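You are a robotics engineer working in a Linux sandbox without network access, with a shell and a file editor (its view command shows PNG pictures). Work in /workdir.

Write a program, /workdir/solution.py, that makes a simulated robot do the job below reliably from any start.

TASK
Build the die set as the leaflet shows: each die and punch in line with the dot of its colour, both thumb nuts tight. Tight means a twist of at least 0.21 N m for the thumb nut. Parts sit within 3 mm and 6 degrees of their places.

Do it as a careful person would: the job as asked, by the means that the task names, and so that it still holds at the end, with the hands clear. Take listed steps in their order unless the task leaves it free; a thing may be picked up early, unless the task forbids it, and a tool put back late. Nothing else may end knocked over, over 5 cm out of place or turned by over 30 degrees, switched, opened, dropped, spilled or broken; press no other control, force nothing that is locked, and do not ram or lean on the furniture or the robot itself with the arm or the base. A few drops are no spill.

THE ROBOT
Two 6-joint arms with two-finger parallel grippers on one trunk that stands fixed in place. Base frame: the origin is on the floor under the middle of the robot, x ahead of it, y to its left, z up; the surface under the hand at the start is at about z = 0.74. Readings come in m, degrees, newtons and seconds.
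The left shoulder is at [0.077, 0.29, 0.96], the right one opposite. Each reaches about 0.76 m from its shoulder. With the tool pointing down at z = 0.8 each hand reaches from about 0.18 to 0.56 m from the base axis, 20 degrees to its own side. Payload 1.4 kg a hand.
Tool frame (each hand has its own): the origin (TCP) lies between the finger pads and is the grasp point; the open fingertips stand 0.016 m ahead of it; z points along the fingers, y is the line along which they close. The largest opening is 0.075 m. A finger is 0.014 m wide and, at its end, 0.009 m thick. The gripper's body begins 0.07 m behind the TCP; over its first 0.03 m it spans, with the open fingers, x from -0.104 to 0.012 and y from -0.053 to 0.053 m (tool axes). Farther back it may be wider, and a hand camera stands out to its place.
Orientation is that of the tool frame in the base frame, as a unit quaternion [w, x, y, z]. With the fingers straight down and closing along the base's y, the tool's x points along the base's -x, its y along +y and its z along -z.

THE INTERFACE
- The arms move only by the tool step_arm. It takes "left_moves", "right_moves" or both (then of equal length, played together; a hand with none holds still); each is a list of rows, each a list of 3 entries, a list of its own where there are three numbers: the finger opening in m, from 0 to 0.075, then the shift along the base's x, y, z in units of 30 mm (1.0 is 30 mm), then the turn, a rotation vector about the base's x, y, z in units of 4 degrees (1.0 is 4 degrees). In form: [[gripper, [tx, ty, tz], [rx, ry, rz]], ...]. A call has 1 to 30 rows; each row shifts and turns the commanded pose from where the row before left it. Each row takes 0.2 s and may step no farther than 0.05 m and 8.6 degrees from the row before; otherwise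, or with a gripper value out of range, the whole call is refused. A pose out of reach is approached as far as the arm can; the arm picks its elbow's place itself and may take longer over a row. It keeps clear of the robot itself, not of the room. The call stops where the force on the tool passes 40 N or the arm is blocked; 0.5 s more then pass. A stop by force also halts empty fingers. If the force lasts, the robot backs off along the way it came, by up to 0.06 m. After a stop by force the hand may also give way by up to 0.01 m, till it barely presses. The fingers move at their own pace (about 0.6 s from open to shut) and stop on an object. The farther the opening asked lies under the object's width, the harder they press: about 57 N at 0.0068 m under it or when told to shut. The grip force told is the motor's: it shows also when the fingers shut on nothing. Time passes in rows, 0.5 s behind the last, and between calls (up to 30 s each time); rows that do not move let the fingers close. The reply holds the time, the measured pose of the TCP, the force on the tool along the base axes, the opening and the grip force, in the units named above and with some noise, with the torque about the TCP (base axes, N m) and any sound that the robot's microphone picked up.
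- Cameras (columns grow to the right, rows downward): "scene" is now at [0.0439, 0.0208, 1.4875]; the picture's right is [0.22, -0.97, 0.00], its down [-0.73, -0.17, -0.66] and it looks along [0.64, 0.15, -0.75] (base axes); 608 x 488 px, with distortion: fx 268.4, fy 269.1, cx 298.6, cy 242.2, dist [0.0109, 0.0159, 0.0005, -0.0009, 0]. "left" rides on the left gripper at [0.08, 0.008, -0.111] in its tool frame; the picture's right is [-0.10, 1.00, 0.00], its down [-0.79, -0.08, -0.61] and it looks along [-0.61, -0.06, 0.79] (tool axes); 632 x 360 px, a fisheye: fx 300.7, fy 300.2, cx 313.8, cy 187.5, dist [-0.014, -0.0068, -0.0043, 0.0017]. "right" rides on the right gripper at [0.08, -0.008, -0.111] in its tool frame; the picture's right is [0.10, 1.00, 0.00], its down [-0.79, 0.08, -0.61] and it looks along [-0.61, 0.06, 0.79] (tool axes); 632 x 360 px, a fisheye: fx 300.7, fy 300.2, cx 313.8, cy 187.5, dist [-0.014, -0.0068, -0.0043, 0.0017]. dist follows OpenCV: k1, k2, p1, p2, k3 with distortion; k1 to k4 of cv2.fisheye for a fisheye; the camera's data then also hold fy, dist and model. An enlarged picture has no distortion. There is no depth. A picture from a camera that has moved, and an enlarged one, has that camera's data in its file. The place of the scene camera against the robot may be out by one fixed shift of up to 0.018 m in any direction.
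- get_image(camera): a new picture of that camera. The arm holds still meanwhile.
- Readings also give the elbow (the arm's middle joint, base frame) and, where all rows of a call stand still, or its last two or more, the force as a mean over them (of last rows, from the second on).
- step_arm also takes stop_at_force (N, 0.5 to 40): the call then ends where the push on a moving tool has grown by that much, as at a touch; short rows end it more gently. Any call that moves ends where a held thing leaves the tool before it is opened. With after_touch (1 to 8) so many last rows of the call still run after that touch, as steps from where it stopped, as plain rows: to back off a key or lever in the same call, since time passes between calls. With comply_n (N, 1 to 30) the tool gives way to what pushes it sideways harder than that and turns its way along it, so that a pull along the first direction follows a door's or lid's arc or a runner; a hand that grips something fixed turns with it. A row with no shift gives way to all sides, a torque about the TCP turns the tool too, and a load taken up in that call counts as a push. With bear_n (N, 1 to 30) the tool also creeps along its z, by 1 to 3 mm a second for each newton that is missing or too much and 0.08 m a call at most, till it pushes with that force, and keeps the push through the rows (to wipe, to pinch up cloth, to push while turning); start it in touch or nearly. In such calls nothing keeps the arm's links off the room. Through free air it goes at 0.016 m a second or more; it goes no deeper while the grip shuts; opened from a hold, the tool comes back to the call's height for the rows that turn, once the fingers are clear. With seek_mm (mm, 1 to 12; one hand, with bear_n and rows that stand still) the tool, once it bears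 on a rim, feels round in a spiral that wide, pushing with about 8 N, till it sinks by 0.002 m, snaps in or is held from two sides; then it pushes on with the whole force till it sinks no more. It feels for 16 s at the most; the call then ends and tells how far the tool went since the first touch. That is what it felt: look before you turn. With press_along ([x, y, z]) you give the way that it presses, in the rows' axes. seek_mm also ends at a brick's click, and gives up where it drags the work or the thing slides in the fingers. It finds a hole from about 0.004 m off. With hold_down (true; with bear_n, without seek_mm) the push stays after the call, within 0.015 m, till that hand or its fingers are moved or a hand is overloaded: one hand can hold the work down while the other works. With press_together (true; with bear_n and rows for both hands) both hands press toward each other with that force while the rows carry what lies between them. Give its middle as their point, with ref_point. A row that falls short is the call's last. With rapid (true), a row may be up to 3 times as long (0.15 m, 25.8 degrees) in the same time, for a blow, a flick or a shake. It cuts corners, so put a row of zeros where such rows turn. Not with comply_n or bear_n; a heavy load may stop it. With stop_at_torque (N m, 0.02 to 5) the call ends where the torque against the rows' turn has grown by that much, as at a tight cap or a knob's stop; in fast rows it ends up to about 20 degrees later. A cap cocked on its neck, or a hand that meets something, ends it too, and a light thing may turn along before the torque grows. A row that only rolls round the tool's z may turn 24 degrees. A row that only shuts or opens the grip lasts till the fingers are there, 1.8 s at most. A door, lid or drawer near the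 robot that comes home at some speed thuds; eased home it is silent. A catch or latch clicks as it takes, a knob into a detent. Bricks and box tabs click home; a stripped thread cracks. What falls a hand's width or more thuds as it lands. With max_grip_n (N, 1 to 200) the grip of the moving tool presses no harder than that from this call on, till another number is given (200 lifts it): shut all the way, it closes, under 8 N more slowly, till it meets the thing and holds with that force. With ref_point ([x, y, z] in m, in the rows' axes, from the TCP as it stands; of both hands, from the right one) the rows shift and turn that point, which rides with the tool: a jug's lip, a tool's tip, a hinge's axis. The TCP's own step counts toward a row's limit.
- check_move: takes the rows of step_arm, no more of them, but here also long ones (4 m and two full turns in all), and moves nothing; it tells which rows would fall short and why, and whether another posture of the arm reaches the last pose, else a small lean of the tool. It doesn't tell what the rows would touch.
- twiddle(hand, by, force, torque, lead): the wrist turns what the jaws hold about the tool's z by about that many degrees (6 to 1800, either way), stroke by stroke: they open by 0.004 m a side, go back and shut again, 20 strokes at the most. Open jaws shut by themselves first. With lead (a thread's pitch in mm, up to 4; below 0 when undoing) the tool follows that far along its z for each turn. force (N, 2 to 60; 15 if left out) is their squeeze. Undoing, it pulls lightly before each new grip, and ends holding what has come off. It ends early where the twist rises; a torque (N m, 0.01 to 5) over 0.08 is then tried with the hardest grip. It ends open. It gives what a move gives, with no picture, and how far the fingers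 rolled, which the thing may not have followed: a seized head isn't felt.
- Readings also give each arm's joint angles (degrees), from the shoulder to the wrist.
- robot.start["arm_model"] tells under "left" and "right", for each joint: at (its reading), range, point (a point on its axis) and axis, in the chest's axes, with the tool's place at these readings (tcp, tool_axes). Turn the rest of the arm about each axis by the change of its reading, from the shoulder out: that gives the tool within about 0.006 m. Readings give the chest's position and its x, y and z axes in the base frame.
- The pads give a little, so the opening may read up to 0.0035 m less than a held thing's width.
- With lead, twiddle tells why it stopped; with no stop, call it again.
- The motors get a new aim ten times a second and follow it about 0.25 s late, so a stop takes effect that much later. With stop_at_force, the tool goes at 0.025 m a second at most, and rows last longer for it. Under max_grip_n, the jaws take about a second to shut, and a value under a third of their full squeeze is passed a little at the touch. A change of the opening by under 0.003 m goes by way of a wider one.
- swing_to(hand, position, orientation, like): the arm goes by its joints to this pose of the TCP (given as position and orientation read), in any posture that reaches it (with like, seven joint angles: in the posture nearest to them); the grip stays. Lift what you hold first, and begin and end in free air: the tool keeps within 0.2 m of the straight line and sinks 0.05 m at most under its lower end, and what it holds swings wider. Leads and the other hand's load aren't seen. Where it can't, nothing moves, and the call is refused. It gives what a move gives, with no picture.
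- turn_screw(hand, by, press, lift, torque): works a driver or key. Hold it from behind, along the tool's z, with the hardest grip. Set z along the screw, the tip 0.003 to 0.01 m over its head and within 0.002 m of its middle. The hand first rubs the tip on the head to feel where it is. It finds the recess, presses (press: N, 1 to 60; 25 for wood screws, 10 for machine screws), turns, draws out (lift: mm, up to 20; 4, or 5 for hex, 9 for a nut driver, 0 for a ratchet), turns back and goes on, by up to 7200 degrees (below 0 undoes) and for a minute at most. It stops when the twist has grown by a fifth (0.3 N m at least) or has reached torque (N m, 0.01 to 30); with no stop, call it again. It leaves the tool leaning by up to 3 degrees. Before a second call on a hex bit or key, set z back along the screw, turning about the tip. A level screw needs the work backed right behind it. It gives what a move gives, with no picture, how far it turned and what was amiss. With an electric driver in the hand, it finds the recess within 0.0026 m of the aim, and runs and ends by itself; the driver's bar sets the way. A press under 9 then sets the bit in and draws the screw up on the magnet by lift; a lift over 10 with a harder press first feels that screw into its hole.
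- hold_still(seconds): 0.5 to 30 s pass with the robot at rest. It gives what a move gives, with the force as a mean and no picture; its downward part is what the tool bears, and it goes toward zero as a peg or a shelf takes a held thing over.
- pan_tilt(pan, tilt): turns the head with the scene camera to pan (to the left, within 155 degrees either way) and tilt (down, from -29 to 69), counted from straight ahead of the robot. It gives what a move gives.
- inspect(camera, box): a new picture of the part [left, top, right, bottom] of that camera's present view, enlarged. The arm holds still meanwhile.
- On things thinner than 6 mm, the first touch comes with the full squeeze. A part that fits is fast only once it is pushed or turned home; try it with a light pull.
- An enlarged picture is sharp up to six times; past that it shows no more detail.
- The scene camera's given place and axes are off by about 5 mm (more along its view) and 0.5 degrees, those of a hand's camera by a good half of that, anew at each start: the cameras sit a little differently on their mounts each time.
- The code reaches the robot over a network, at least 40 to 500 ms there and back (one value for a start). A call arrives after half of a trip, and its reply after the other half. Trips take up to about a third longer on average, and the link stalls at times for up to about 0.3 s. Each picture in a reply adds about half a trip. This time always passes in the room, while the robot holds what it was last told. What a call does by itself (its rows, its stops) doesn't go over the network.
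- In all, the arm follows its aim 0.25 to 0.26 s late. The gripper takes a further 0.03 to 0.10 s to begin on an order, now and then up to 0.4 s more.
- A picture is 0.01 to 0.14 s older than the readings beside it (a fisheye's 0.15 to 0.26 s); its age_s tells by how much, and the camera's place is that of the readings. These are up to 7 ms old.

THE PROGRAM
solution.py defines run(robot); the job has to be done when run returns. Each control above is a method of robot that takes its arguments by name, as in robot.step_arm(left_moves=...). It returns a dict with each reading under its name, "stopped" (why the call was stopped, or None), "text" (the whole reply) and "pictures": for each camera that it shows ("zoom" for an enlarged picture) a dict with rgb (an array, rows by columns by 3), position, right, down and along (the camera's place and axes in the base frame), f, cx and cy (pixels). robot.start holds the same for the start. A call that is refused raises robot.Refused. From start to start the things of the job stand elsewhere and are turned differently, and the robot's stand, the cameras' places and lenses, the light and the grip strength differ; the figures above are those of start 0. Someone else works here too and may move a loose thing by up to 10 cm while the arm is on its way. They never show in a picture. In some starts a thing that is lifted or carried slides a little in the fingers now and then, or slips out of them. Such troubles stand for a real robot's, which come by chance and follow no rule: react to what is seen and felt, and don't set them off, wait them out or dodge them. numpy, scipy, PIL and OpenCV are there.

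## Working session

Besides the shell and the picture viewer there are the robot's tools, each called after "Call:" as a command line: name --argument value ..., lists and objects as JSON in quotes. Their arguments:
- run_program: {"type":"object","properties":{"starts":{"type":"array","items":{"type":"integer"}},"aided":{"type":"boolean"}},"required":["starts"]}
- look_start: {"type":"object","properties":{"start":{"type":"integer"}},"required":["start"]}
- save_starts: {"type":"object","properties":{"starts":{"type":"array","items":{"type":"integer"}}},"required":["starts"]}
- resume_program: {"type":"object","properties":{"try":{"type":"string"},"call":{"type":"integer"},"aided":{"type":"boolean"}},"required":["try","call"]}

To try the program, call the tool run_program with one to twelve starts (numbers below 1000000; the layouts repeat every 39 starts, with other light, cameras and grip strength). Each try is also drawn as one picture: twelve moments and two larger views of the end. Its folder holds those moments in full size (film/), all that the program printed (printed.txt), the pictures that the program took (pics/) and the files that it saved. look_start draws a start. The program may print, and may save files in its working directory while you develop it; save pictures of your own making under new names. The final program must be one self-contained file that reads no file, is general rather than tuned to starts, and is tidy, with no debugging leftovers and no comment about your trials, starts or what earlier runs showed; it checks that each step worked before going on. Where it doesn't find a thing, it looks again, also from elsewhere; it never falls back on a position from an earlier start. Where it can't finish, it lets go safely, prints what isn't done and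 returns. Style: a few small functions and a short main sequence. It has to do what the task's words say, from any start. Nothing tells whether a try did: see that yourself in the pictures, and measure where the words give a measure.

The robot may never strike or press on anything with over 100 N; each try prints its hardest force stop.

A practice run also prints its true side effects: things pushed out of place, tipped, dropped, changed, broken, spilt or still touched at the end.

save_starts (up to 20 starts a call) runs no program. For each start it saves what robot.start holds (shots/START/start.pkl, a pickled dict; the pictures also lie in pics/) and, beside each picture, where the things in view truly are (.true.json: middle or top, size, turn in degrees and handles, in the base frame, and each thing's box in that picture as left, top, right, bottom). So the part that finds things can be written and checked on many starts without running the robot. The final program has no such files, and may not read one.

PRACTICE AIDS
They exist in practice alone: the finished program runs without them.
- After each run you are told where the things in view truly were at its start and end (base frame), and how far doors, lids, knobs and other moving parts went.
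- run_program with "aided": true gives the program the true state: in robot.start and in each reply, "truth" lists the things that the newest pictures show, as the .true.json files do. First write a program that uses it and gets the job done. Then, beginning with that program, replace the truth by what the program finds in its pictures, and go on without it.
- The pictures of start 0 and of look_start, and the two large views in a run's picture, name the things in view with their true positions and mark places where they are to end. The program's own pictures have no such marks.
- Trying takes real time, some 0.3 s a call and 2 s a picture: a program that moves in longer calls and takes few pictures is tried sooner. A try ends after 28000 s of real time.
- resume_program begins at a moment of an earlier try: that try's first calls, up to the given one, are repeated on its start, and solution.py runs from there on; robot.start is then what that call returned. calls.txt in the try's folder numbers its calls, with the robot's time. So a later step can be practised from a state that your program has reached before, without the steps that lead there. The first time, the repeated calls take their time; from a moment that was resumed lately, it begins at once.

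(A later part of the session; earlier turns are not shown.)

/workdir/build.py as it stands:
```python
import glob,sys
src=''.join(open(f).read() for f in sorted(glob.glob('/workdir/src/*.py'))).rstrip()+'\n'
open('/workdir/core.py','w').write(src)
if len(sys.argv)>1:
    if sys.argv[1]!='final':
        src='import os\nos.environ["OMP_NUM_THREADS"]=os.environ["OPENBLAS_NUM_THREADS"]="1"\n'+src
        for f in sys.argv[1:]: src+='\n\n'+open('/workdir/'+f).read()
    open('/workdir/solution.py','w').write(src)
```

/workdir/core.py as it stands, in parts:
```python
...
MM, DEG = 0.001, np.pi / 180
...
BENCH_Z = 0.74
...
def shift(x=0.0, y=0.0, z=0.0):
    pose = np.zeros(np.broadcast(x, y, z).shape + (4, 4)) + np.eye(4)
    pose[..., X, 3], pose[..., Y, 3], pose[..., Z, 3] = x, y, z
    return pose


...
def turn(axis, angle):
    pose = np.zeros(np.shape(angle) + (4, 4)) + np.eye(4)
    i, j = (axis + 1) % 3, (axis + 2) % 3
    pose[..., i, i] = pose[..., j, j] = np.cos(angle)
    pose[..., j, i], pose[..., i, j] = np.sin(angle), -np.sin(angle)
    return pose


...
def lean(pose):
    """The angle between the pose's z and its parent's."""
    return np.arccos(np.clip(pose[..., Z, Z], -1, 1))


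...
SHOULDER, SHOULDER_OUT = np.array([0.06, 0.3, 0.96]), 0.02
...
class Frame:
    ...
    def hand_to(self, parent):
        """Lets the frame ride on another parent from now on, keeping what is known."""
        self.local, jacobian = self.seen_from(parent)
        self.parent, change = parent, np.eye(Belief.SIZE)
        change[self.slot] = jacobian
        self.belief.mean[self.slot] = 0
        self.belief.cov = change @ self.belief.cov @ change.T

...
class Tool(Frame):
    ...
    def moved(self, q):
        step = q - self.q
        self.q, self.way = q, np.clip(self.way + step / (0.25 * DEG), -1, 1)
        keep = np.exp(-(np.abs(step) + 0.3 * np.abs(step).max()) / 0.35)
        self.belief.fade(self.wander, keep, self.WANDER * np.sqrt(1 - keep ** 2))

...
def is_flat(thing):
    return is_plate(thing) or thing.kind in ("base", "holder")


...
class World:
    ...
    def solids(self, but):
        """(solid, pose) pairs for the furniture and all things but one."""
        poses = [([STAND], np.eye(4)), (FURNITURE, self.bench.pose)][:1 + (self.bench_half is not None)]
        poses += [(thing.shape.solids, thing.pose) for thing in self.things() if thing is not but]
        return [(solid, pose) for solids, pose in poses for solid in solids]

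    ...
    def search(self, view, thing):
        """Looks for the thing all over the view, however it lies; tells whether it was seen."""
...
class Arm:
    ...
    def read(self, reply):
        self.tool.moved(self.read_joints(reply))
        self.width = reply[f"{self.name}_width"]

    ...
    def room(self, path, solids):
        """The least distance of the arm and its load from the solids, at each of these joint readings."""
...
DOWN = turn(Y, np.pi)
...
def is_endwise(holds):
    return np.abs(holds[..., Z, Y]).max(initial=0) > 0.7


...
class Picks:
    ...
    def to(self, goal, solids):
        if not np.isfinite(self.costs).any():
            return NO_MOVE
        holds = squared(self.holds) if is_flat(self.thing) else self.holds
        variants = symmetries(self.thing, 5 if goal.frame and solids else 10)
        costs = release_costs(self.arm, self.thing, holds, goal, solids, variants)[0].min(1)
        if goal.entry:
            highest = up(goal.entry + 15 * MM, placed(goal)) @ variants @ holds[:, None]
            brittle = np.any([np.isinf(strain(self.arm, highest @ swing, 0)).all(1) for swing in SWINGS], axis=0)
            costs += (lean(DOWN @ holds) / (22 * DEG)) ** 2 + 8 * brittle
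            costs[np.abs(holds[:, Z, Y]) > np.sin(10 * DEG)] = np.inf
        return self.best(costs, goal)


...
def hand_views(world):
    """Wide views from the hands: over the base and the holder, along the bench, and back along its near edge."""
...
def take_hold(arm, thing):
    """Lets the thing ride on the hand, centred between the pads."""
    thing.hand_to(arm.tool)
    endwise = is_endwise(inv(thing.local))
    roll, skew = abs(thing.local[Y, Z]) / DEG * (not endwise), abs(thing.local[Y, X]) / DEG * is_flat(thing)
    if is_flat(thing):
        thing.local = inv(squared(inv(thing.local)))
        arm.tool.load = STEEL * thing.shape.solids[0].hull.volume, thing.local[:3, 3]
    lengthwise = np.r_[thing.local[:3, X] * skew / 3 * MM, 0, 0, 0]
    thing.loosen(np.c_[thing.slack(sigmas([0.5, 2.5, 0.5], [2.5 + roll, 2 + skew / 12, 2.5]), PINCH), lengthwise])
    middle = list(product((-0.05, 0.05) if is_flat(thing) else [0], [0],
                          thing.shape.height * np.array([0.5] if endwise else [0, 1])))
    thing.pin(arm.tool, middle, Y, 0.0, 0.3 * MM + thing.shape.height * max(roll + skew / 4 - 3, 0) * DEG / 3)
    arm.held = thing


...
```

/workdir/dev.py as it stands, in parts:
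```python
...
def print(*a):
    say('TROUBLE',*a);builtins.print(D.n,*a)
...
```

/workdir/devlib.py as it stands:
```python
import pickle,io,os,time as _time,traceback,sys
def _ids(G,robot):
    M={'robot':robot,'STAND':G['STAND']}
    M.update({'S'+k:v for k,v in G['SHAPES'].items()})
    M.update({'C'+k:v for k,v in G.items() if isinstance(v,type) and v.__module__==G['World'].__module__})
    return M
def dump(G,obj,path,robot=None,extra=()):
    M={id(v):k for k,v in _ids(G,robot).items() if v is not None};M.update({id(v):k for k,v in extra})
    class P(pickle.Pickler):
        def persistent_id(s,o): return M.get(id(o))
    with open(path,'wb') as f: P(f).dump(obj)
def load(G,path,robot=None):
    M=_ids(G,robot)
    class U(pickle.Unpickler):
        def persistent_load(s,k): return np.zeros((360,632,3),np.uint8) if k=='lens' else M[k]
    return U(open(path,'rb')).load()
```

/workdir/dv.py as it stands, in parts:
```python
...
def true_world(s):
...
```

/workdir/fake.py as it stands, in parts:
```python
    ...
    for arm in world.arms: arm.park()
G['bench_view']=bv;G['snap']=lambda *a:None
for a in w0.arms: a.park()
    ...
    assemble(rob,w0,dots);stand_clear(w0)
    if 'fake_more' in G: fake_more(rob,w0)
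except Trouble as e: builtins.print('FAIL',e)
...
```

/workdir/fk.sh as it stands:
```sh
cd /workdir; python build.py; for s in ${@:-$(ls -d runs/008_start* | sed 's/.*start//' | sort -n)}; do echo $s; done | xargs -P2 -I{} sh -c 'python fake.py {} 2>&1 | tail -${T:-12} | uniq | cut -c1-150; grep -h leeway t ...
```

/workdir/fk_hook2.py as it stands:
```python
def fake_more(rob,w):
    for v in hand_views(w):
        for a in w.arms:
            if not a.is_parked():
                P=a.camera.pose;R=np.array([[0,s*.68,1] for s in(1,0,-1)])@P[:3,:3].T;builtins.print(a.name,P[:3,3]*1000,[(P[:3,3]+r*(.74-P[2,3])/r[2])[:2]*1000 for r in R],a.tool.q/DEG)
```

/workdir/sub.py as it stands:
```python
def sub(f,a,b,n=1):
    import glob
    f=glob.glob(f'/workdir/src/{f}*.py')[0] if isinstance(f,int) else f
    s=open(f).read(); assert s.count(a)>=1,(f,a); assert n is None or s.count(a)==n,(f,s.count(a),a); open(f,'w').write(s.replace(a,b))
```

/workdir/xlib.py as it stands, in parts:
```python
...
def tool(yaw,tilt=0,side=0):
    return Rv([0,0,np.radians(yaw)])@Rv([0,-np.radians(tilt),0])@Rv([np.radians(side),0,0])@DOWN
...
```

View /workdir/tmp/a.png

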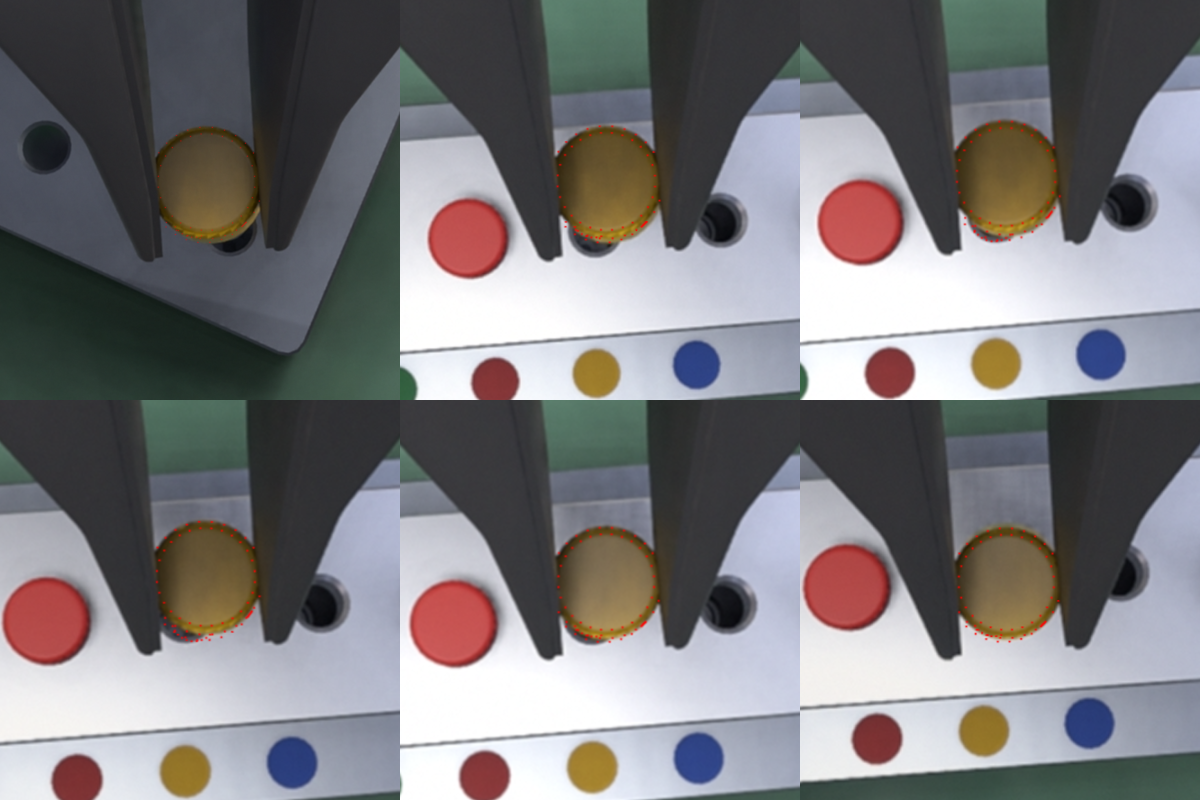

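```bash
cd /workdir; timeout 100 python - <<'E'
import glob,re
for f in sorted(glob.glob('runs/03[2-6]_*/dev.log')):
    L=open(f).read().split('\n')
    for i,l in enumerate(L):
        m=re.search(r'PICK (\w+ \w+) (left|right) tilt (-?\d+) roll (-?\d+)',l)
        if m and 'plate' not in l and (abs(int(m[4]))>2 or 'punch' in l and int(m[3])<-15):
            rest=[]
            for k in L[i+1:]:
                if 'PICK' in k: break
                rest.append(k)
            hold=[k for k in rest if ' hold ' in k];tr=[k.split('TROUBLE')[1] for k in rest if 'TROUBLE' in k];res=[k for k in rest if ' result ' in k]
            put=[k for k in rest if ' PUT ' in k]
            print(f[5:-8],l.split()[0],m[1],m[3],m[4],hold[0].split('hold')[1] if hold else '',put[0].split('PUT')[1].split()[2:4] if put else '', 'calls',int(res[0].split()[0])-int(put[0].split()[0]) if res else None,tr[:1])
E
```

```text
032_start15 265 purple spring 26 12  [  0.9   3.1  -0.  -10.8   1.6  -2.4] ['None', '[306.'] calls 10 []
032_start17 580 black nut 54 -6  [ 2.6 -0.1 -0.3  4.8  0.3  1.8] ['None', '[353.6'] calls 17 []
033_start0 211 bronze spacer 51 -6  [-5.6 -0.8 -1.9  7.9 -0.2 -1.3] ['None', '[400.4'] calls 12 []
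033_start14 405 green punch -20 0  [-0.6 -0.4 -0.2  0.1 -1.   0.7] ['silver', 'punch'] calls 21 []
033_start19 191 bronze spacer -6 6  [-1.3  1.1 -0.5 -7.4 -0.3 -0.3] ['silver', 'base'] calls 20 []
033_start4 557 blue punch -20 0  [ 0.3 -0.2 -1.4  0.2 -0.8  0. ] ['silver', 'punch'] calls 18 []
033_start5 108 green die 44 -12  [ 1.7 -2.4 -1.1  8.8  1.  -0. ] ['None', '[346.3'] calls 9 []
034_start10 179 bronze spacer 15 12  [ 0.3  0.9  1.4 -6.9  0.5  0.1] ['None', '[300.6'] calls 10 []
034_start11 301 purple spring 55 -18  [-2.4 -8.6  0.4 35.4  2.3  0. ] ['None', '[390.3'] calls 10 []
034_start11 567 yellow punch -54 -0   calls None [' the yellow punch is not where it was']
034_start11 670 black nut 45 -6  [-1.3 -1.2 -2.   5.6 -1.  -3.5] ['None', '[360.7'] calls 11 []
034_start12 102 green die 57 6  [ 1.1  1.2  0.  -7.9  0.3  0.1] ['None', '[411.8'] calls 10 []
034_start13 466 red punch -20 0  [-1.3  0.2  1.  -1.  -0.5 -0.7] ['None', '[498.8'] calls 12 []
034_start13 488 red punch -35 -0  [ 0.  -0.   1.   0.6  1.9 -0.8] ['silver', 'punch'] calls 19 []
034_start13 556 blue punch -20 0  [ 0.9 -0.9  0.3 -0.1 -0.3 -0.5] ['None', '[499.1'] calls 13 []
034_start13 581 blue punch -32 0   calls None [' the blue punch is not where it was']
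034_start13 595 blue punch -29 -0  [ 0.7 -0.   0.2 -0.  -0.4  0.5] ['silver', 'punch'] calls 22 []
034_start13 692 black nut 30 6  [-4.7 -0.5 -1.3 -5.6 -1.2  0.6] ['None', '[409.2'] calls 10 []
034_start18 552 black nut 27 6  [-3.8 -0.  -3.  -0.7  0.   0. ] ['silver', 'base'] calls 14 []
034_start5 103 green die 47 -12  [ 0.9 -2.1 -0.9 11.1  1.4  0.2] ['None', '[344.9'] calls 17 []
034_start5 490 red punch -20 0  [ 0.2  0.2  0.9 -0.2 -0.2 -0.1] ['None', '[465.3'] calls 14 []
034_start5 516 red punch -24 -0  [-3.1 -0.1 -1.5 -0.2 -3.5  0.6] ['silver', 'punch'] calls 18 []
034_start8 127 blue die 32 12  [-0.2  2.2  1.  -9.4  0.8 -1.1] ['None', '[255.7'] calls 11 []
034_start8 588 black nut 54 -6  [ 1.  -0.3 -0.3  3.6  0.3 -0.5] ['None', '[317.8'] calls 16 []
035_start15 138 purple spring 26 12  [ 0.5  1.6  2.2 -6.5 -0.2 -0.4] ['None', '[305.1'] calls None [' test drop']
035_start8 300 black nut 54 -6  [ 1.  -0.4 -0.6  6.2  1.4  0.9] ['None', '[286.7'] calls None [' test drop']
036_start20 390 green punch 39 -6  [ 2.3 -1.6 -0.1  2.4  0.8  0.1] ['silver', 'punch'] calls 16 []
036_start20 451 yellow punch -27 6  [-3.3  6.   1.7 -6.1 -0.9 -1.5] ['silver', 'punch'] calls 100 [' the yellow punch does not go in']
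036_start20 571 yellow punch -40 -0  [-0.2  0.8  0.2 -0.8  0.  -0.2] ['silver', 'punch'] calls 19 []
036_start22 530 red punch -20 0  [ 1.4 -0.1  0.9  0.3  1.1 -0. ] ['None', '[521.4'] calls 13 []
036_start22 554 red punch -28 -0  [-2.4 -0.1 -0.4 -0.1 -1.3  0.3] ['silver', 'punch'] calls 15 []
036_start25 453 red punch -20 0  [ 0.9  0.1 -0.5 -0.   0.7 -0.1] ['None', '[500.5'] calls 16 []
036_start25 480 red punch -26 0  [-0.4 -0.   0.4 -0.  -0.1  0.1] ['silver', 'punch'] calls 19 []
036_start26 272 bronze spacer 52 -12  [ 0.9 -1.1 -0.9 11.7  1.2 -0.1] ['None', '[311.4'] calls 11 []
036_start26 367 purple spring 27 -6  [-1.5 -2.8 -1.1  8.7  0.3  0.6] ['None', '[311.6'] calls 10 []
036_start27 571 black nut 48 -6  [-1.  -1.  -0.7  7.6 -0.7 -1.2] ['silver', 'base'] calls 17 []
```

```bash
cd /workdir; cat src/30_belief.py
```

```text
# ---------------------------------------------------------------- what is believed, and how surely

class Belief:
    """A Kalman filter over the errors of all frames."""
    SIZE = 220

    def __init__(self):
        self.mean, self.cov, self.used = np.zeros(self.SIZE), np.zeros((self.SIZE, self.SIZE)), 0

    def add(self, spread, mean=0.0):
        slot = slice(self.used, self.used + len(spread))
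        self.used += len(spread)
        self.mean[slot], self.cov[slot, slot] = mean, np.diag(np.square(spread))
        return slot

    def fade(self, slot, keep, spread):
        """Keeps a share of some errors, and adds new doubt to them."""
        self.mean[slot] *= keep
        self.cov[slot] *= np.reshape(keep, (-1, 1))
        self.cov[:, slot] *= keep
        self.cov[slot, slot] += np.diag(np.square(spread))

    def learn(self, jacobian, information, pull):
        """Takes in a measurement of jacobian @ error, given in information form."""
        cross = self.cov @ jacobian.T
        gain = cross @ inv(np.eye(len(pull)) + information @ jacobian @ cross)
        self.mean += gain @ pull
        self.cov -= gain @ information @ cross.T
        self.cov = (self.cov + self.cov.T) / 2


class Frame:
    """An uncertain pose that rides on another one, or stands in the robot's base frame."""

    def __init__(self, belief, parent=None, local=np.eye(4), spread=np.zeros(6)):
        self.belief, self.parent, self.local, self.slot = belief, parent, local, belief.add(spread)

    def locate(self):
        """The pose in the base frame, and how it depends on the errors."""
        above, jacobian = self.parent.locate() if self.parent else (np.eye(4), np.zeros((6, Belief.SIZE)))
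        pose = above @ nudge(self.local, self.belief.mean[self.slot])
        jacobian = lever(pose[:3, 3] - above[:3, 3]) @ jacobian
        jacobian[:, self.slot] += axes(above)
        return pose, jacobian

    @property
    def pose(self):
        return self.locate()[0]

    def seen_from(self, other):
        pose, jacobian = self.locate()
        if other is None:
            return pose, jacobian
        origin, drift = other.locate()
        return inv(origin) @ pose, axes(origin).T @ (jacobian - lever(pose[:3, 3] - origin[:3, 3]) @ drift)

    def doubt(self, other):
        """The covariance of the pose as seen from the other frame."""
        jacobian = self.seen_from(other)[1]
        return jacobian @ self.belief.cov @ jacobian.T

    def put(self, parent, local, spread):
        """Forgets what was known and starts from this pose."""
        self.parent, self.local = parent, local
        self.belief.fade(self.slot, np.zeros(6), spread)

    def slack(self, spread, pivot=np.zeros(3)):
        """Twists, as columns, by which the frame may have moved about a point in its parent's frame."""
        return lever(self.seen_from(self.parent)[0][:3, 3] - pivot) * spread

    def loosen(self, slack):
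        self.belief.cov[self.slot, self.slot] += slack @ slack.T

    def hand_to(self, parent):
        """Lets the frame ride on another parent from now on, keeping what is known."""
        self.local, jacobian = self.seen_from(parent)
        self.parent, change = parent, np.eye(Belief.SIZE)
        change[self.slot] = jacobian
        self.belief.mean[self.slot] = 0
        self.belief.cov = change @ self.belief.cov @ change.T

    def pin(self, other, points, axis, value, spread):
        """Takes in that these points of the frame have that coordinate in the other frame."""
        pose, jacobian = self.seen_from(other)
        places = carry(pose, np.array(points, float))
        rows = np.array([lever(place - pose[:3, 3])[axis] for place in places]) @ jacobian
        self.belief.learn(rows, np.eye(len(rows)) / spread ** 2, (value - places[:, axis]) / spread ** 2)


class Thing(Frame):
    def __init__(self, belief, kind, paint=None):
        super().__init__(belief)
        self.kind, self.paint, self.shape = kind, paint, SHAPES[kind]
        self.found, self.fitted, self.tight, self.mishaps, self.goal = False, False, False, 0, None

    def __str__(self):
        return f"{self.paint} {self.kind}"


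NO_LOAD = (0.0, np.zeros(3))


class Tool(Frame):
    """A hand's true TCP: the joints as read, plus their offsets, play, sag and a wandering rest."""
    WANDER = 0.13 * DEG

    def __init__(self, belief, side, q):
        super().__init__(belief, spread=sigmas(3, 0.6))
        self.side, self.q, self.way, self.load = side, q, np.zeros(6), NO_LOAD
        self.offset = belief.add(np.full(6, 2.0 * DEG))
        self.play = belief.add(np.full(6, 0.12 * DEG), -0.2 * DEG)
        self.sag = belief.add(np.array([0, 0.1, 0.1, 0.2, 0.2, 0.2]) * DEG, np.array([0, 0, 0, 0.25, 0, 0]) * DEG)
        self.wander = belief.add(np.full(6, self.WANDER))

    def moved(self, q):
        step = q - self.q
        self.q, self.way = q, np.clip(self.way + step / (0.25 * DEG), -1, 1)
        keep = np.exp(-(np.abs(step) + 0.3 * np.abs(step).max()) / 0.35)
        self.belief.fade(self.wander, keep, self.WANDER * np.sqrt(1 - keep ** 2))

    def torques(self, q):
        frames = links(self.side, q)
        return gravity_torques(self.side, frames) + load_torques(self.side, frames, *self.load)

    def locate(self, q=None, way=None):
        q, way = (self.q, self.way) if q is None else (q, way)
        terms = ((self.offset, 1), (self.wander, 1), (self.play, way), (self.sag, self.torques(q)))
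        frames = links(self.side, q + sum(self.belief.mean[slot] * by for slot, by in terms))
        root = shift(*SHOULDER * [1, self.side, 1])
        pose = nudge(root, self.belief.mean[self.slot]) @ inv(root) @ frames[-1]
        jacobian, twists = np.zeros((6, Belief.SIZE)), joint_twists(self.side, frames)
        jacobian[:, self.slot] = lever(pose[:3, 3] - root[:3, 3])
        for slot, by in terms:
            jacobian[:, slot] = twists * by
        return pose, jacobian

    def rough_joints(self, poses):
        """About what the joints read with the tool truly at these poses."""
        root, mean = shift(*SHOULDER * [1, self.side, 1]), self.belief.mean
        return joints_for(self.side, root @ inv(nudge(root, mean[self.slot])) @ poses) - mean[self.offset]

    def exact_joints(self, pose, way):
        """What the joints read with the tool truly at the pose, when they came there that way."""
        aim = self.rough_joints(pose)
        return 2 * aim - self.rough_joints(self.locate(aim, way)[0])
```

```bash
cd /workdir; python - <<'E'
from sub import sub
sub(80,'''    """Lets the thing ride on the hand, centred between the pads."""
    thing.hand_to(arm.tool)
    endwise = is_endwise(inv(thing.local))
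    roll, skew = abs(thing.local[Y, Z]) / DEG * (not endwise), abs(thing.local[Y, X]) / DEG * is_flat(thing)
''','''    """Lets the thing ride on the hand, centred and squared between the pads; a punch gripped askew stays so."""
    thing.hand_to(arm.tool)
    endwise = is_endwise(inv(thing.local))
    roll, skew = abs(thing.local[Y, Z]) / DEG * (not endwise), abs(thing.local[Y, X]) / DEG * is_flat(thing)
    levels = np.array([0.5] if endwise else [0, 1])
    if thing.kind == "punch" and roll > 3.5:
        levels, roll = np.array([0.9]), roll / 4
''')
sub(80,'''    middle = list(product((-0.05, 0.05) if is_flat(thing) else [0], [0],
                          thing.shape.height * np.array([0.5] if endwise else [0, 1])))
''','''    middle = list(product((-0.05, 0.05) if is_flat(thing) else [0], [0], thing.shape.height * levels))
''')
sub(70,'''            costs += (lean(DOWN @ holds) / (22 * DEG)) ** 2 + 8 * brittle
            costs[np.abs(holds[:, Z, Y]) > np.sin(10 * DEG)] = np.inf
''','''            rolls = np.abs(holds[:, Z, Y]) / DEG
            costs += (lean(DOWN @ holds) / (22 * DEG)) ** 2 + 8 * brittle + rolls * (self.thing.kind == "punch")
            costs[rolls > 10] = np.inf
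''')
E
sed -i "s/if 'fake_more' in G: fake_more/if 'fake_more' in globals(): fake_more/" fake.py; sed -i "s/^G\['bench_view'\]=bv;/World.find_leaflet=lambda *a:None;World.search=lambda *a:True\nG['bench_view']=bv;/" fake.py;  export HOOK=fk_hook2.py; T=30 timeout 570 bash fk.sh 20 22
```

```text
left [ 200.5  242.5 1063. ] [array([1059.9, -273. ]), array([416.3, 113.1]), array([218.5, 231.7])] [ 25.6   1.3 110.3  68.4  90.   -0.2]
right [ 346.9 -176.5 1061.3] [array([1226.1,  280. ]), array([568.3, -61.7]), array([ 364.9, -167.3])] [24.1 39.2 58.9 82.1 89.8  2.2]
left [ 276.8   61.3 1062.7] [array([ 919.4, -699.1]), array([ 438.5, -130.1]), array([290. ,  45.8])] [48.  42.1 54.  84.1 90.   3.8]
right [ 310.8 -236.4 1061.4] [array([1233.2,  125.3]), array([ 543.1, -145.5]), array([ 329.7, -229.3])] [16.1 25.1 80.8 73.9 89.9 -0.2]
left [ 328.2  136.6 1062.7] [array([1107.9, -481.6]), array([524.5, -19. ]), array([344.1, 124. ])] [33.1 39.3 58.7 82.2 90.  -0.2]
right [ 267.5  -53.1 1061.4] [array([882.1, 724.2]), array([422.4, 142.4]), array([280.3, -37.5])] [50.  42.4 53.4 84.4 89.9  3.9]
left [ 306.6  335.6 1062.8] [array([1301.4,  349.1]), array([557., 339.]), array([326.8, 335.8])] [-6.1 22.6 84.3 72.9 90.  -0.1]
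left [ 279.7  535.6 1062.8] [array([1092.1, 1110.8]), array([484.2, 680.4]), array([296.3, 547.3])] [-44.4  41.5  54.9  83.8  90.1  -3.6]
right [ 198.2 -224.3 1084.9] [array([531.3, -58.1]), array([ 264.6, -178.9]), array([  69.9, -267.1])] [ 26.   13.7 105.6  85.9  87.1   6.1]
567 the left arm is held up
left [ 337.1   90.4 1032. ] [array([ 842.8, -401. ]), array([473.5, -44.4]), array([332.2,  92.1])] [38.7 52.9 44.1 87.7 90.1  0.2]
571 the right arm is held up
right [299.8  -4.8 950.6] [array([532.2, 365.1]), array([363. ,  99.4]), array([289.3, -16.4])] [52.2 71.1 29.3 87.7 90.2 -0.2]
left [ 214.6  340.4 1085.8] [array([587.8, 344.1]), array([294.6, 330.2]), array([ 80.6, 320. ])] [ -9.7  13.7 105.6  86.1  91.1  -2.1]
578 the left arm is held up
left [315.2 583.8 959.7] [array([678.7, 899.5]), array([417. , 669.9]), array([308.2, 574.5])] [-47.   69.8  29.4  87.6  89.8   0.2]
20 calls 579 sim 946s cpu 204s picks 19
338:-29.2/6.6 338:-27.3/5.6 338:-30.4/6.5 363:2.4/2.4 572:-4.7/-3.2 
left [ 346.5  299.4 1062.8] [array([1330.3,  175.5]), array([594.5, 268.2]), array([366.3, 296.9])] [ 1.9 32.  70.5 77.3 90.  -0.1]
right [ 348.4 -178.6 1061.1] [array([1227.5,  274.3]), array([569.9, -64.6]), array([ 366.4, -169.5])] [23.8 39.2 58.9 82.1 90.2  2.1]
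left [ 287.6   75.9 1062.8] [array([ 967.5, -646.4]), array([ 458.9, -106.1]), array([301.3,  61.4])] [44.8 41.6 54.9 83.7 90.   3.7]
right [ 364.2 -235.9 1061.1] [array([1307.3,   61.9]), array([ 601.7, -160.9]), array([ 383.4, -229.8])] [13.2 38.5 59.9 81.7 90.1  1.2]
left [ 340.7  162.2 1062.8] [array([1199.3, -334.6]), array([557.1,  37. ]), array([358. , 152.2])] [26.9 39.5 58.5 82.2 90.   2.5]
right [ 307.   -99.5 1061.1] [array([1042.7,  561. ]), array([492.3,  66.9]), array([321.9, -86. ])] [39.5 40.8 56.1 83.2 90.1  3.2]
left [ 367.6  330.9 1062.8] [array([1359.4,  301.1]), array([617.5, 323.4]), array([387.6, 330.3])] [-4.  38.2 60.5 81.4 90.  -0.5]
left [ 316.4  484.1 1062.8] [array([1215. ,  904.2]), array([542.9, 590. ]), array([334.5, 492.6])] [-33.4  40.   57.6  82.6  90.1  -2.8]
689 the right arm is held up
right [ 432.1 -218.6  951.9] [array([850. , -70.4]), array([ 547.9, -175.4]), array([ 417.2, -220.8])] [13.8 70.8 29.3 87.7 90.1 -0.3]
693 the left arm is held up
left [399.9 130.3 952.2] [array([ 763.9, -111. ]), array([500.4,  61.3]), array([384.9, 136.7])] [27.9 71.1 29.3 87.7 90.   0.3]
697 the right arm is held up
right [356.3 -60.8 950.3] [array([658.4, 252.7]), array([439.1,  28.1]), array([343.5, -69.9])] [40.3 71.  29.4 87.7 90.1 -0.1]
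701 the left arm is held up
left [438.3 336.6 956.4] [array([897.3, 324.7]), array([566. , 331.4]), array([424.4, 334.2])] [-4.2 70.4 29.4 87.6 90.   0.1]
704 the left arm is held up
left [370.  519.9 952.2] [array([754.7, 727.4]), array([478.3, 576.1]), array([357.3, 509.8])] [-34.4  71.1  29.4  87.6  90.    0.1]
22 calls 705 sim 1177s cpu 211s picks 25
```

```bash
cd /workdir; python - <<'E'
from sub import sub
sub(80,'''    shoulder = SHOULDER[:2] * [1, arm.side]
    azimuth, radius = np.arctan2(*(spot[:2] - shoulder)[::-1]), min(norm(spot[:2] - shoulder) - 30 * MM, 0.43)
    pose = (shift(*shoulder, BENCH_Z + height * MM) @ turn(Z, azimuth) @ shift(radius)
            @ turn(Z, spin * DEG * (radius < 0.43)) @ turn(Y, -tilt * DEG) @ DOWN)
''','''    shoulder, reach = SHOULDER[:2] * [1, arm.side], (430 + 10 * min(tilt, 0)) * MM
    azimuth, radius = np.arctan2(*(spot[:2] - shoulder)[::-1]), min(norm(spot[:2] - shoulder) - 30 * MM, reach)
    pose = (shift(*shoulder, BENCH_Z + height * MM) @ turn(Z, azimuth) @ shift(radius)
            @ turn(Z, spin * DEG * (radius < reach)) @ turn(Y, -tilt * DEG) @ DOWN)
''')
sub(80,'4 * [-25]','4 * [-22]')
E
python build.py; cat > t_tmp.py <<'E'
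from dv import *
import core
for s in (24,22,20):
    w=true_world(s)
    def trav(arm,q): arm.tool.moved(q);P=arm.camera.pose;R=np.array([[0,s*.68,1] for s in(1,0,-1)])@P[:3,:3].T;print(arm.name,(P[:3,3]*1000).round(),[((P[:3,3]+r*(.74-P[2,3])/r[2])[:2]*1000).round() for r in R],(q/DEG).round(),round(arm.room(q[None],w.solids(None))[0]*1000))
    Arm.travel=trav;Arm.view=lambda *a,**k:0;core.take_turn=lambda a:0
    for i,v in enumerate(hand_views(w)): pass
    print()
E
timeout 200 python t_tmp.py | sed 's/array//g' | awk '{k=NR} /^$/{print; n=0; next} {n++; if(n>8)print}'; cat x7.py
```

```text
left [ 182.  170. 1084.] [([ 408., -173.]), ([228.,  83.]), ([106., 257.])] [ 50.  16. 100.  86.  90.   0.] 25
right [ 173. -163. 1083.] [([377., 191.]), ([213., -74.]), ([ 101., -254.])] [ 53.  16. 100.  86.  90.  -0.] 25
left [ 238.  299. 1084.] [([642., 226.]), ([333., 272.]), ([123., 303.])] [  3.  16. 100.  86.  90.   0.] 25
left [ 176.  435. 1084.] [([492., 698.]), ([257., 491.]), ([ 98., 350.])] [-47.  16. 100.  86.  90.   0.] 25

right [ 234. -266. 1083.] [([ 619., -122.]), ([ 323., -223.]), ([ 123., -291.])] [ 13.  16. 100.  86.  90.  -0.] 25
left [ 220.  225. 1085.] [([560.,  -9.]), ([296., 161.]), ([117., 276.])] [ 28.  16. 100.  86.  90.   0.] 25
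right [ 201. -192. 1083.] [([480., 109.]), ([ 261., -113.]), ([ 112., -264.])] [ 40.  16. 100.  86.  90.  -0.] 25
left [ 236.  321. 1085.] [([648., 303.]), ([334., 307.]), ([121., 310.])] [ -5.  16. 100.  86.  90.   0.] 25
left [ 202.  406. 1085.] [([569., 595.]), ([294., 443.]), ([108., 339.])] [-34.  16. 100.  86.  90.   0.] 25

right [ 230. -248. 1083.] [([599., -67.]), ([ 314., -197.]), ([ 121., -284.])] [ 19.  16. 100.  86.  90.  -0.] 25
left [ 205.  195. 1084.] [([495., -98.]), ([268., 119.]), ([114., 265.])] [ 39.  16. 100.  86.  90.   0.] 25
right [ 175. -165. 1083.] [([388., 187.]), ([218., -76.]), ([ 103., -254.])] [ 52.  16. 100.  86.  90.  -0.] 25
left [ 236.  332. 1084.] [([649., 339.]), ([335., 324.]), ([123., 315.])] [ -8.  16. 100.  86.  90.   0.] 25
left [ 176.  436. 1084.] [([493., 700.]), ([258., 492.]), ([ 99., 351.])] [-47.  16. 100.  86.  90.   0.] 25

@guarded
def run(robot):
    job(robot)
```

```bash
cd /workdir; python build.py dev.py x7.py
```

```text
(no output)
```

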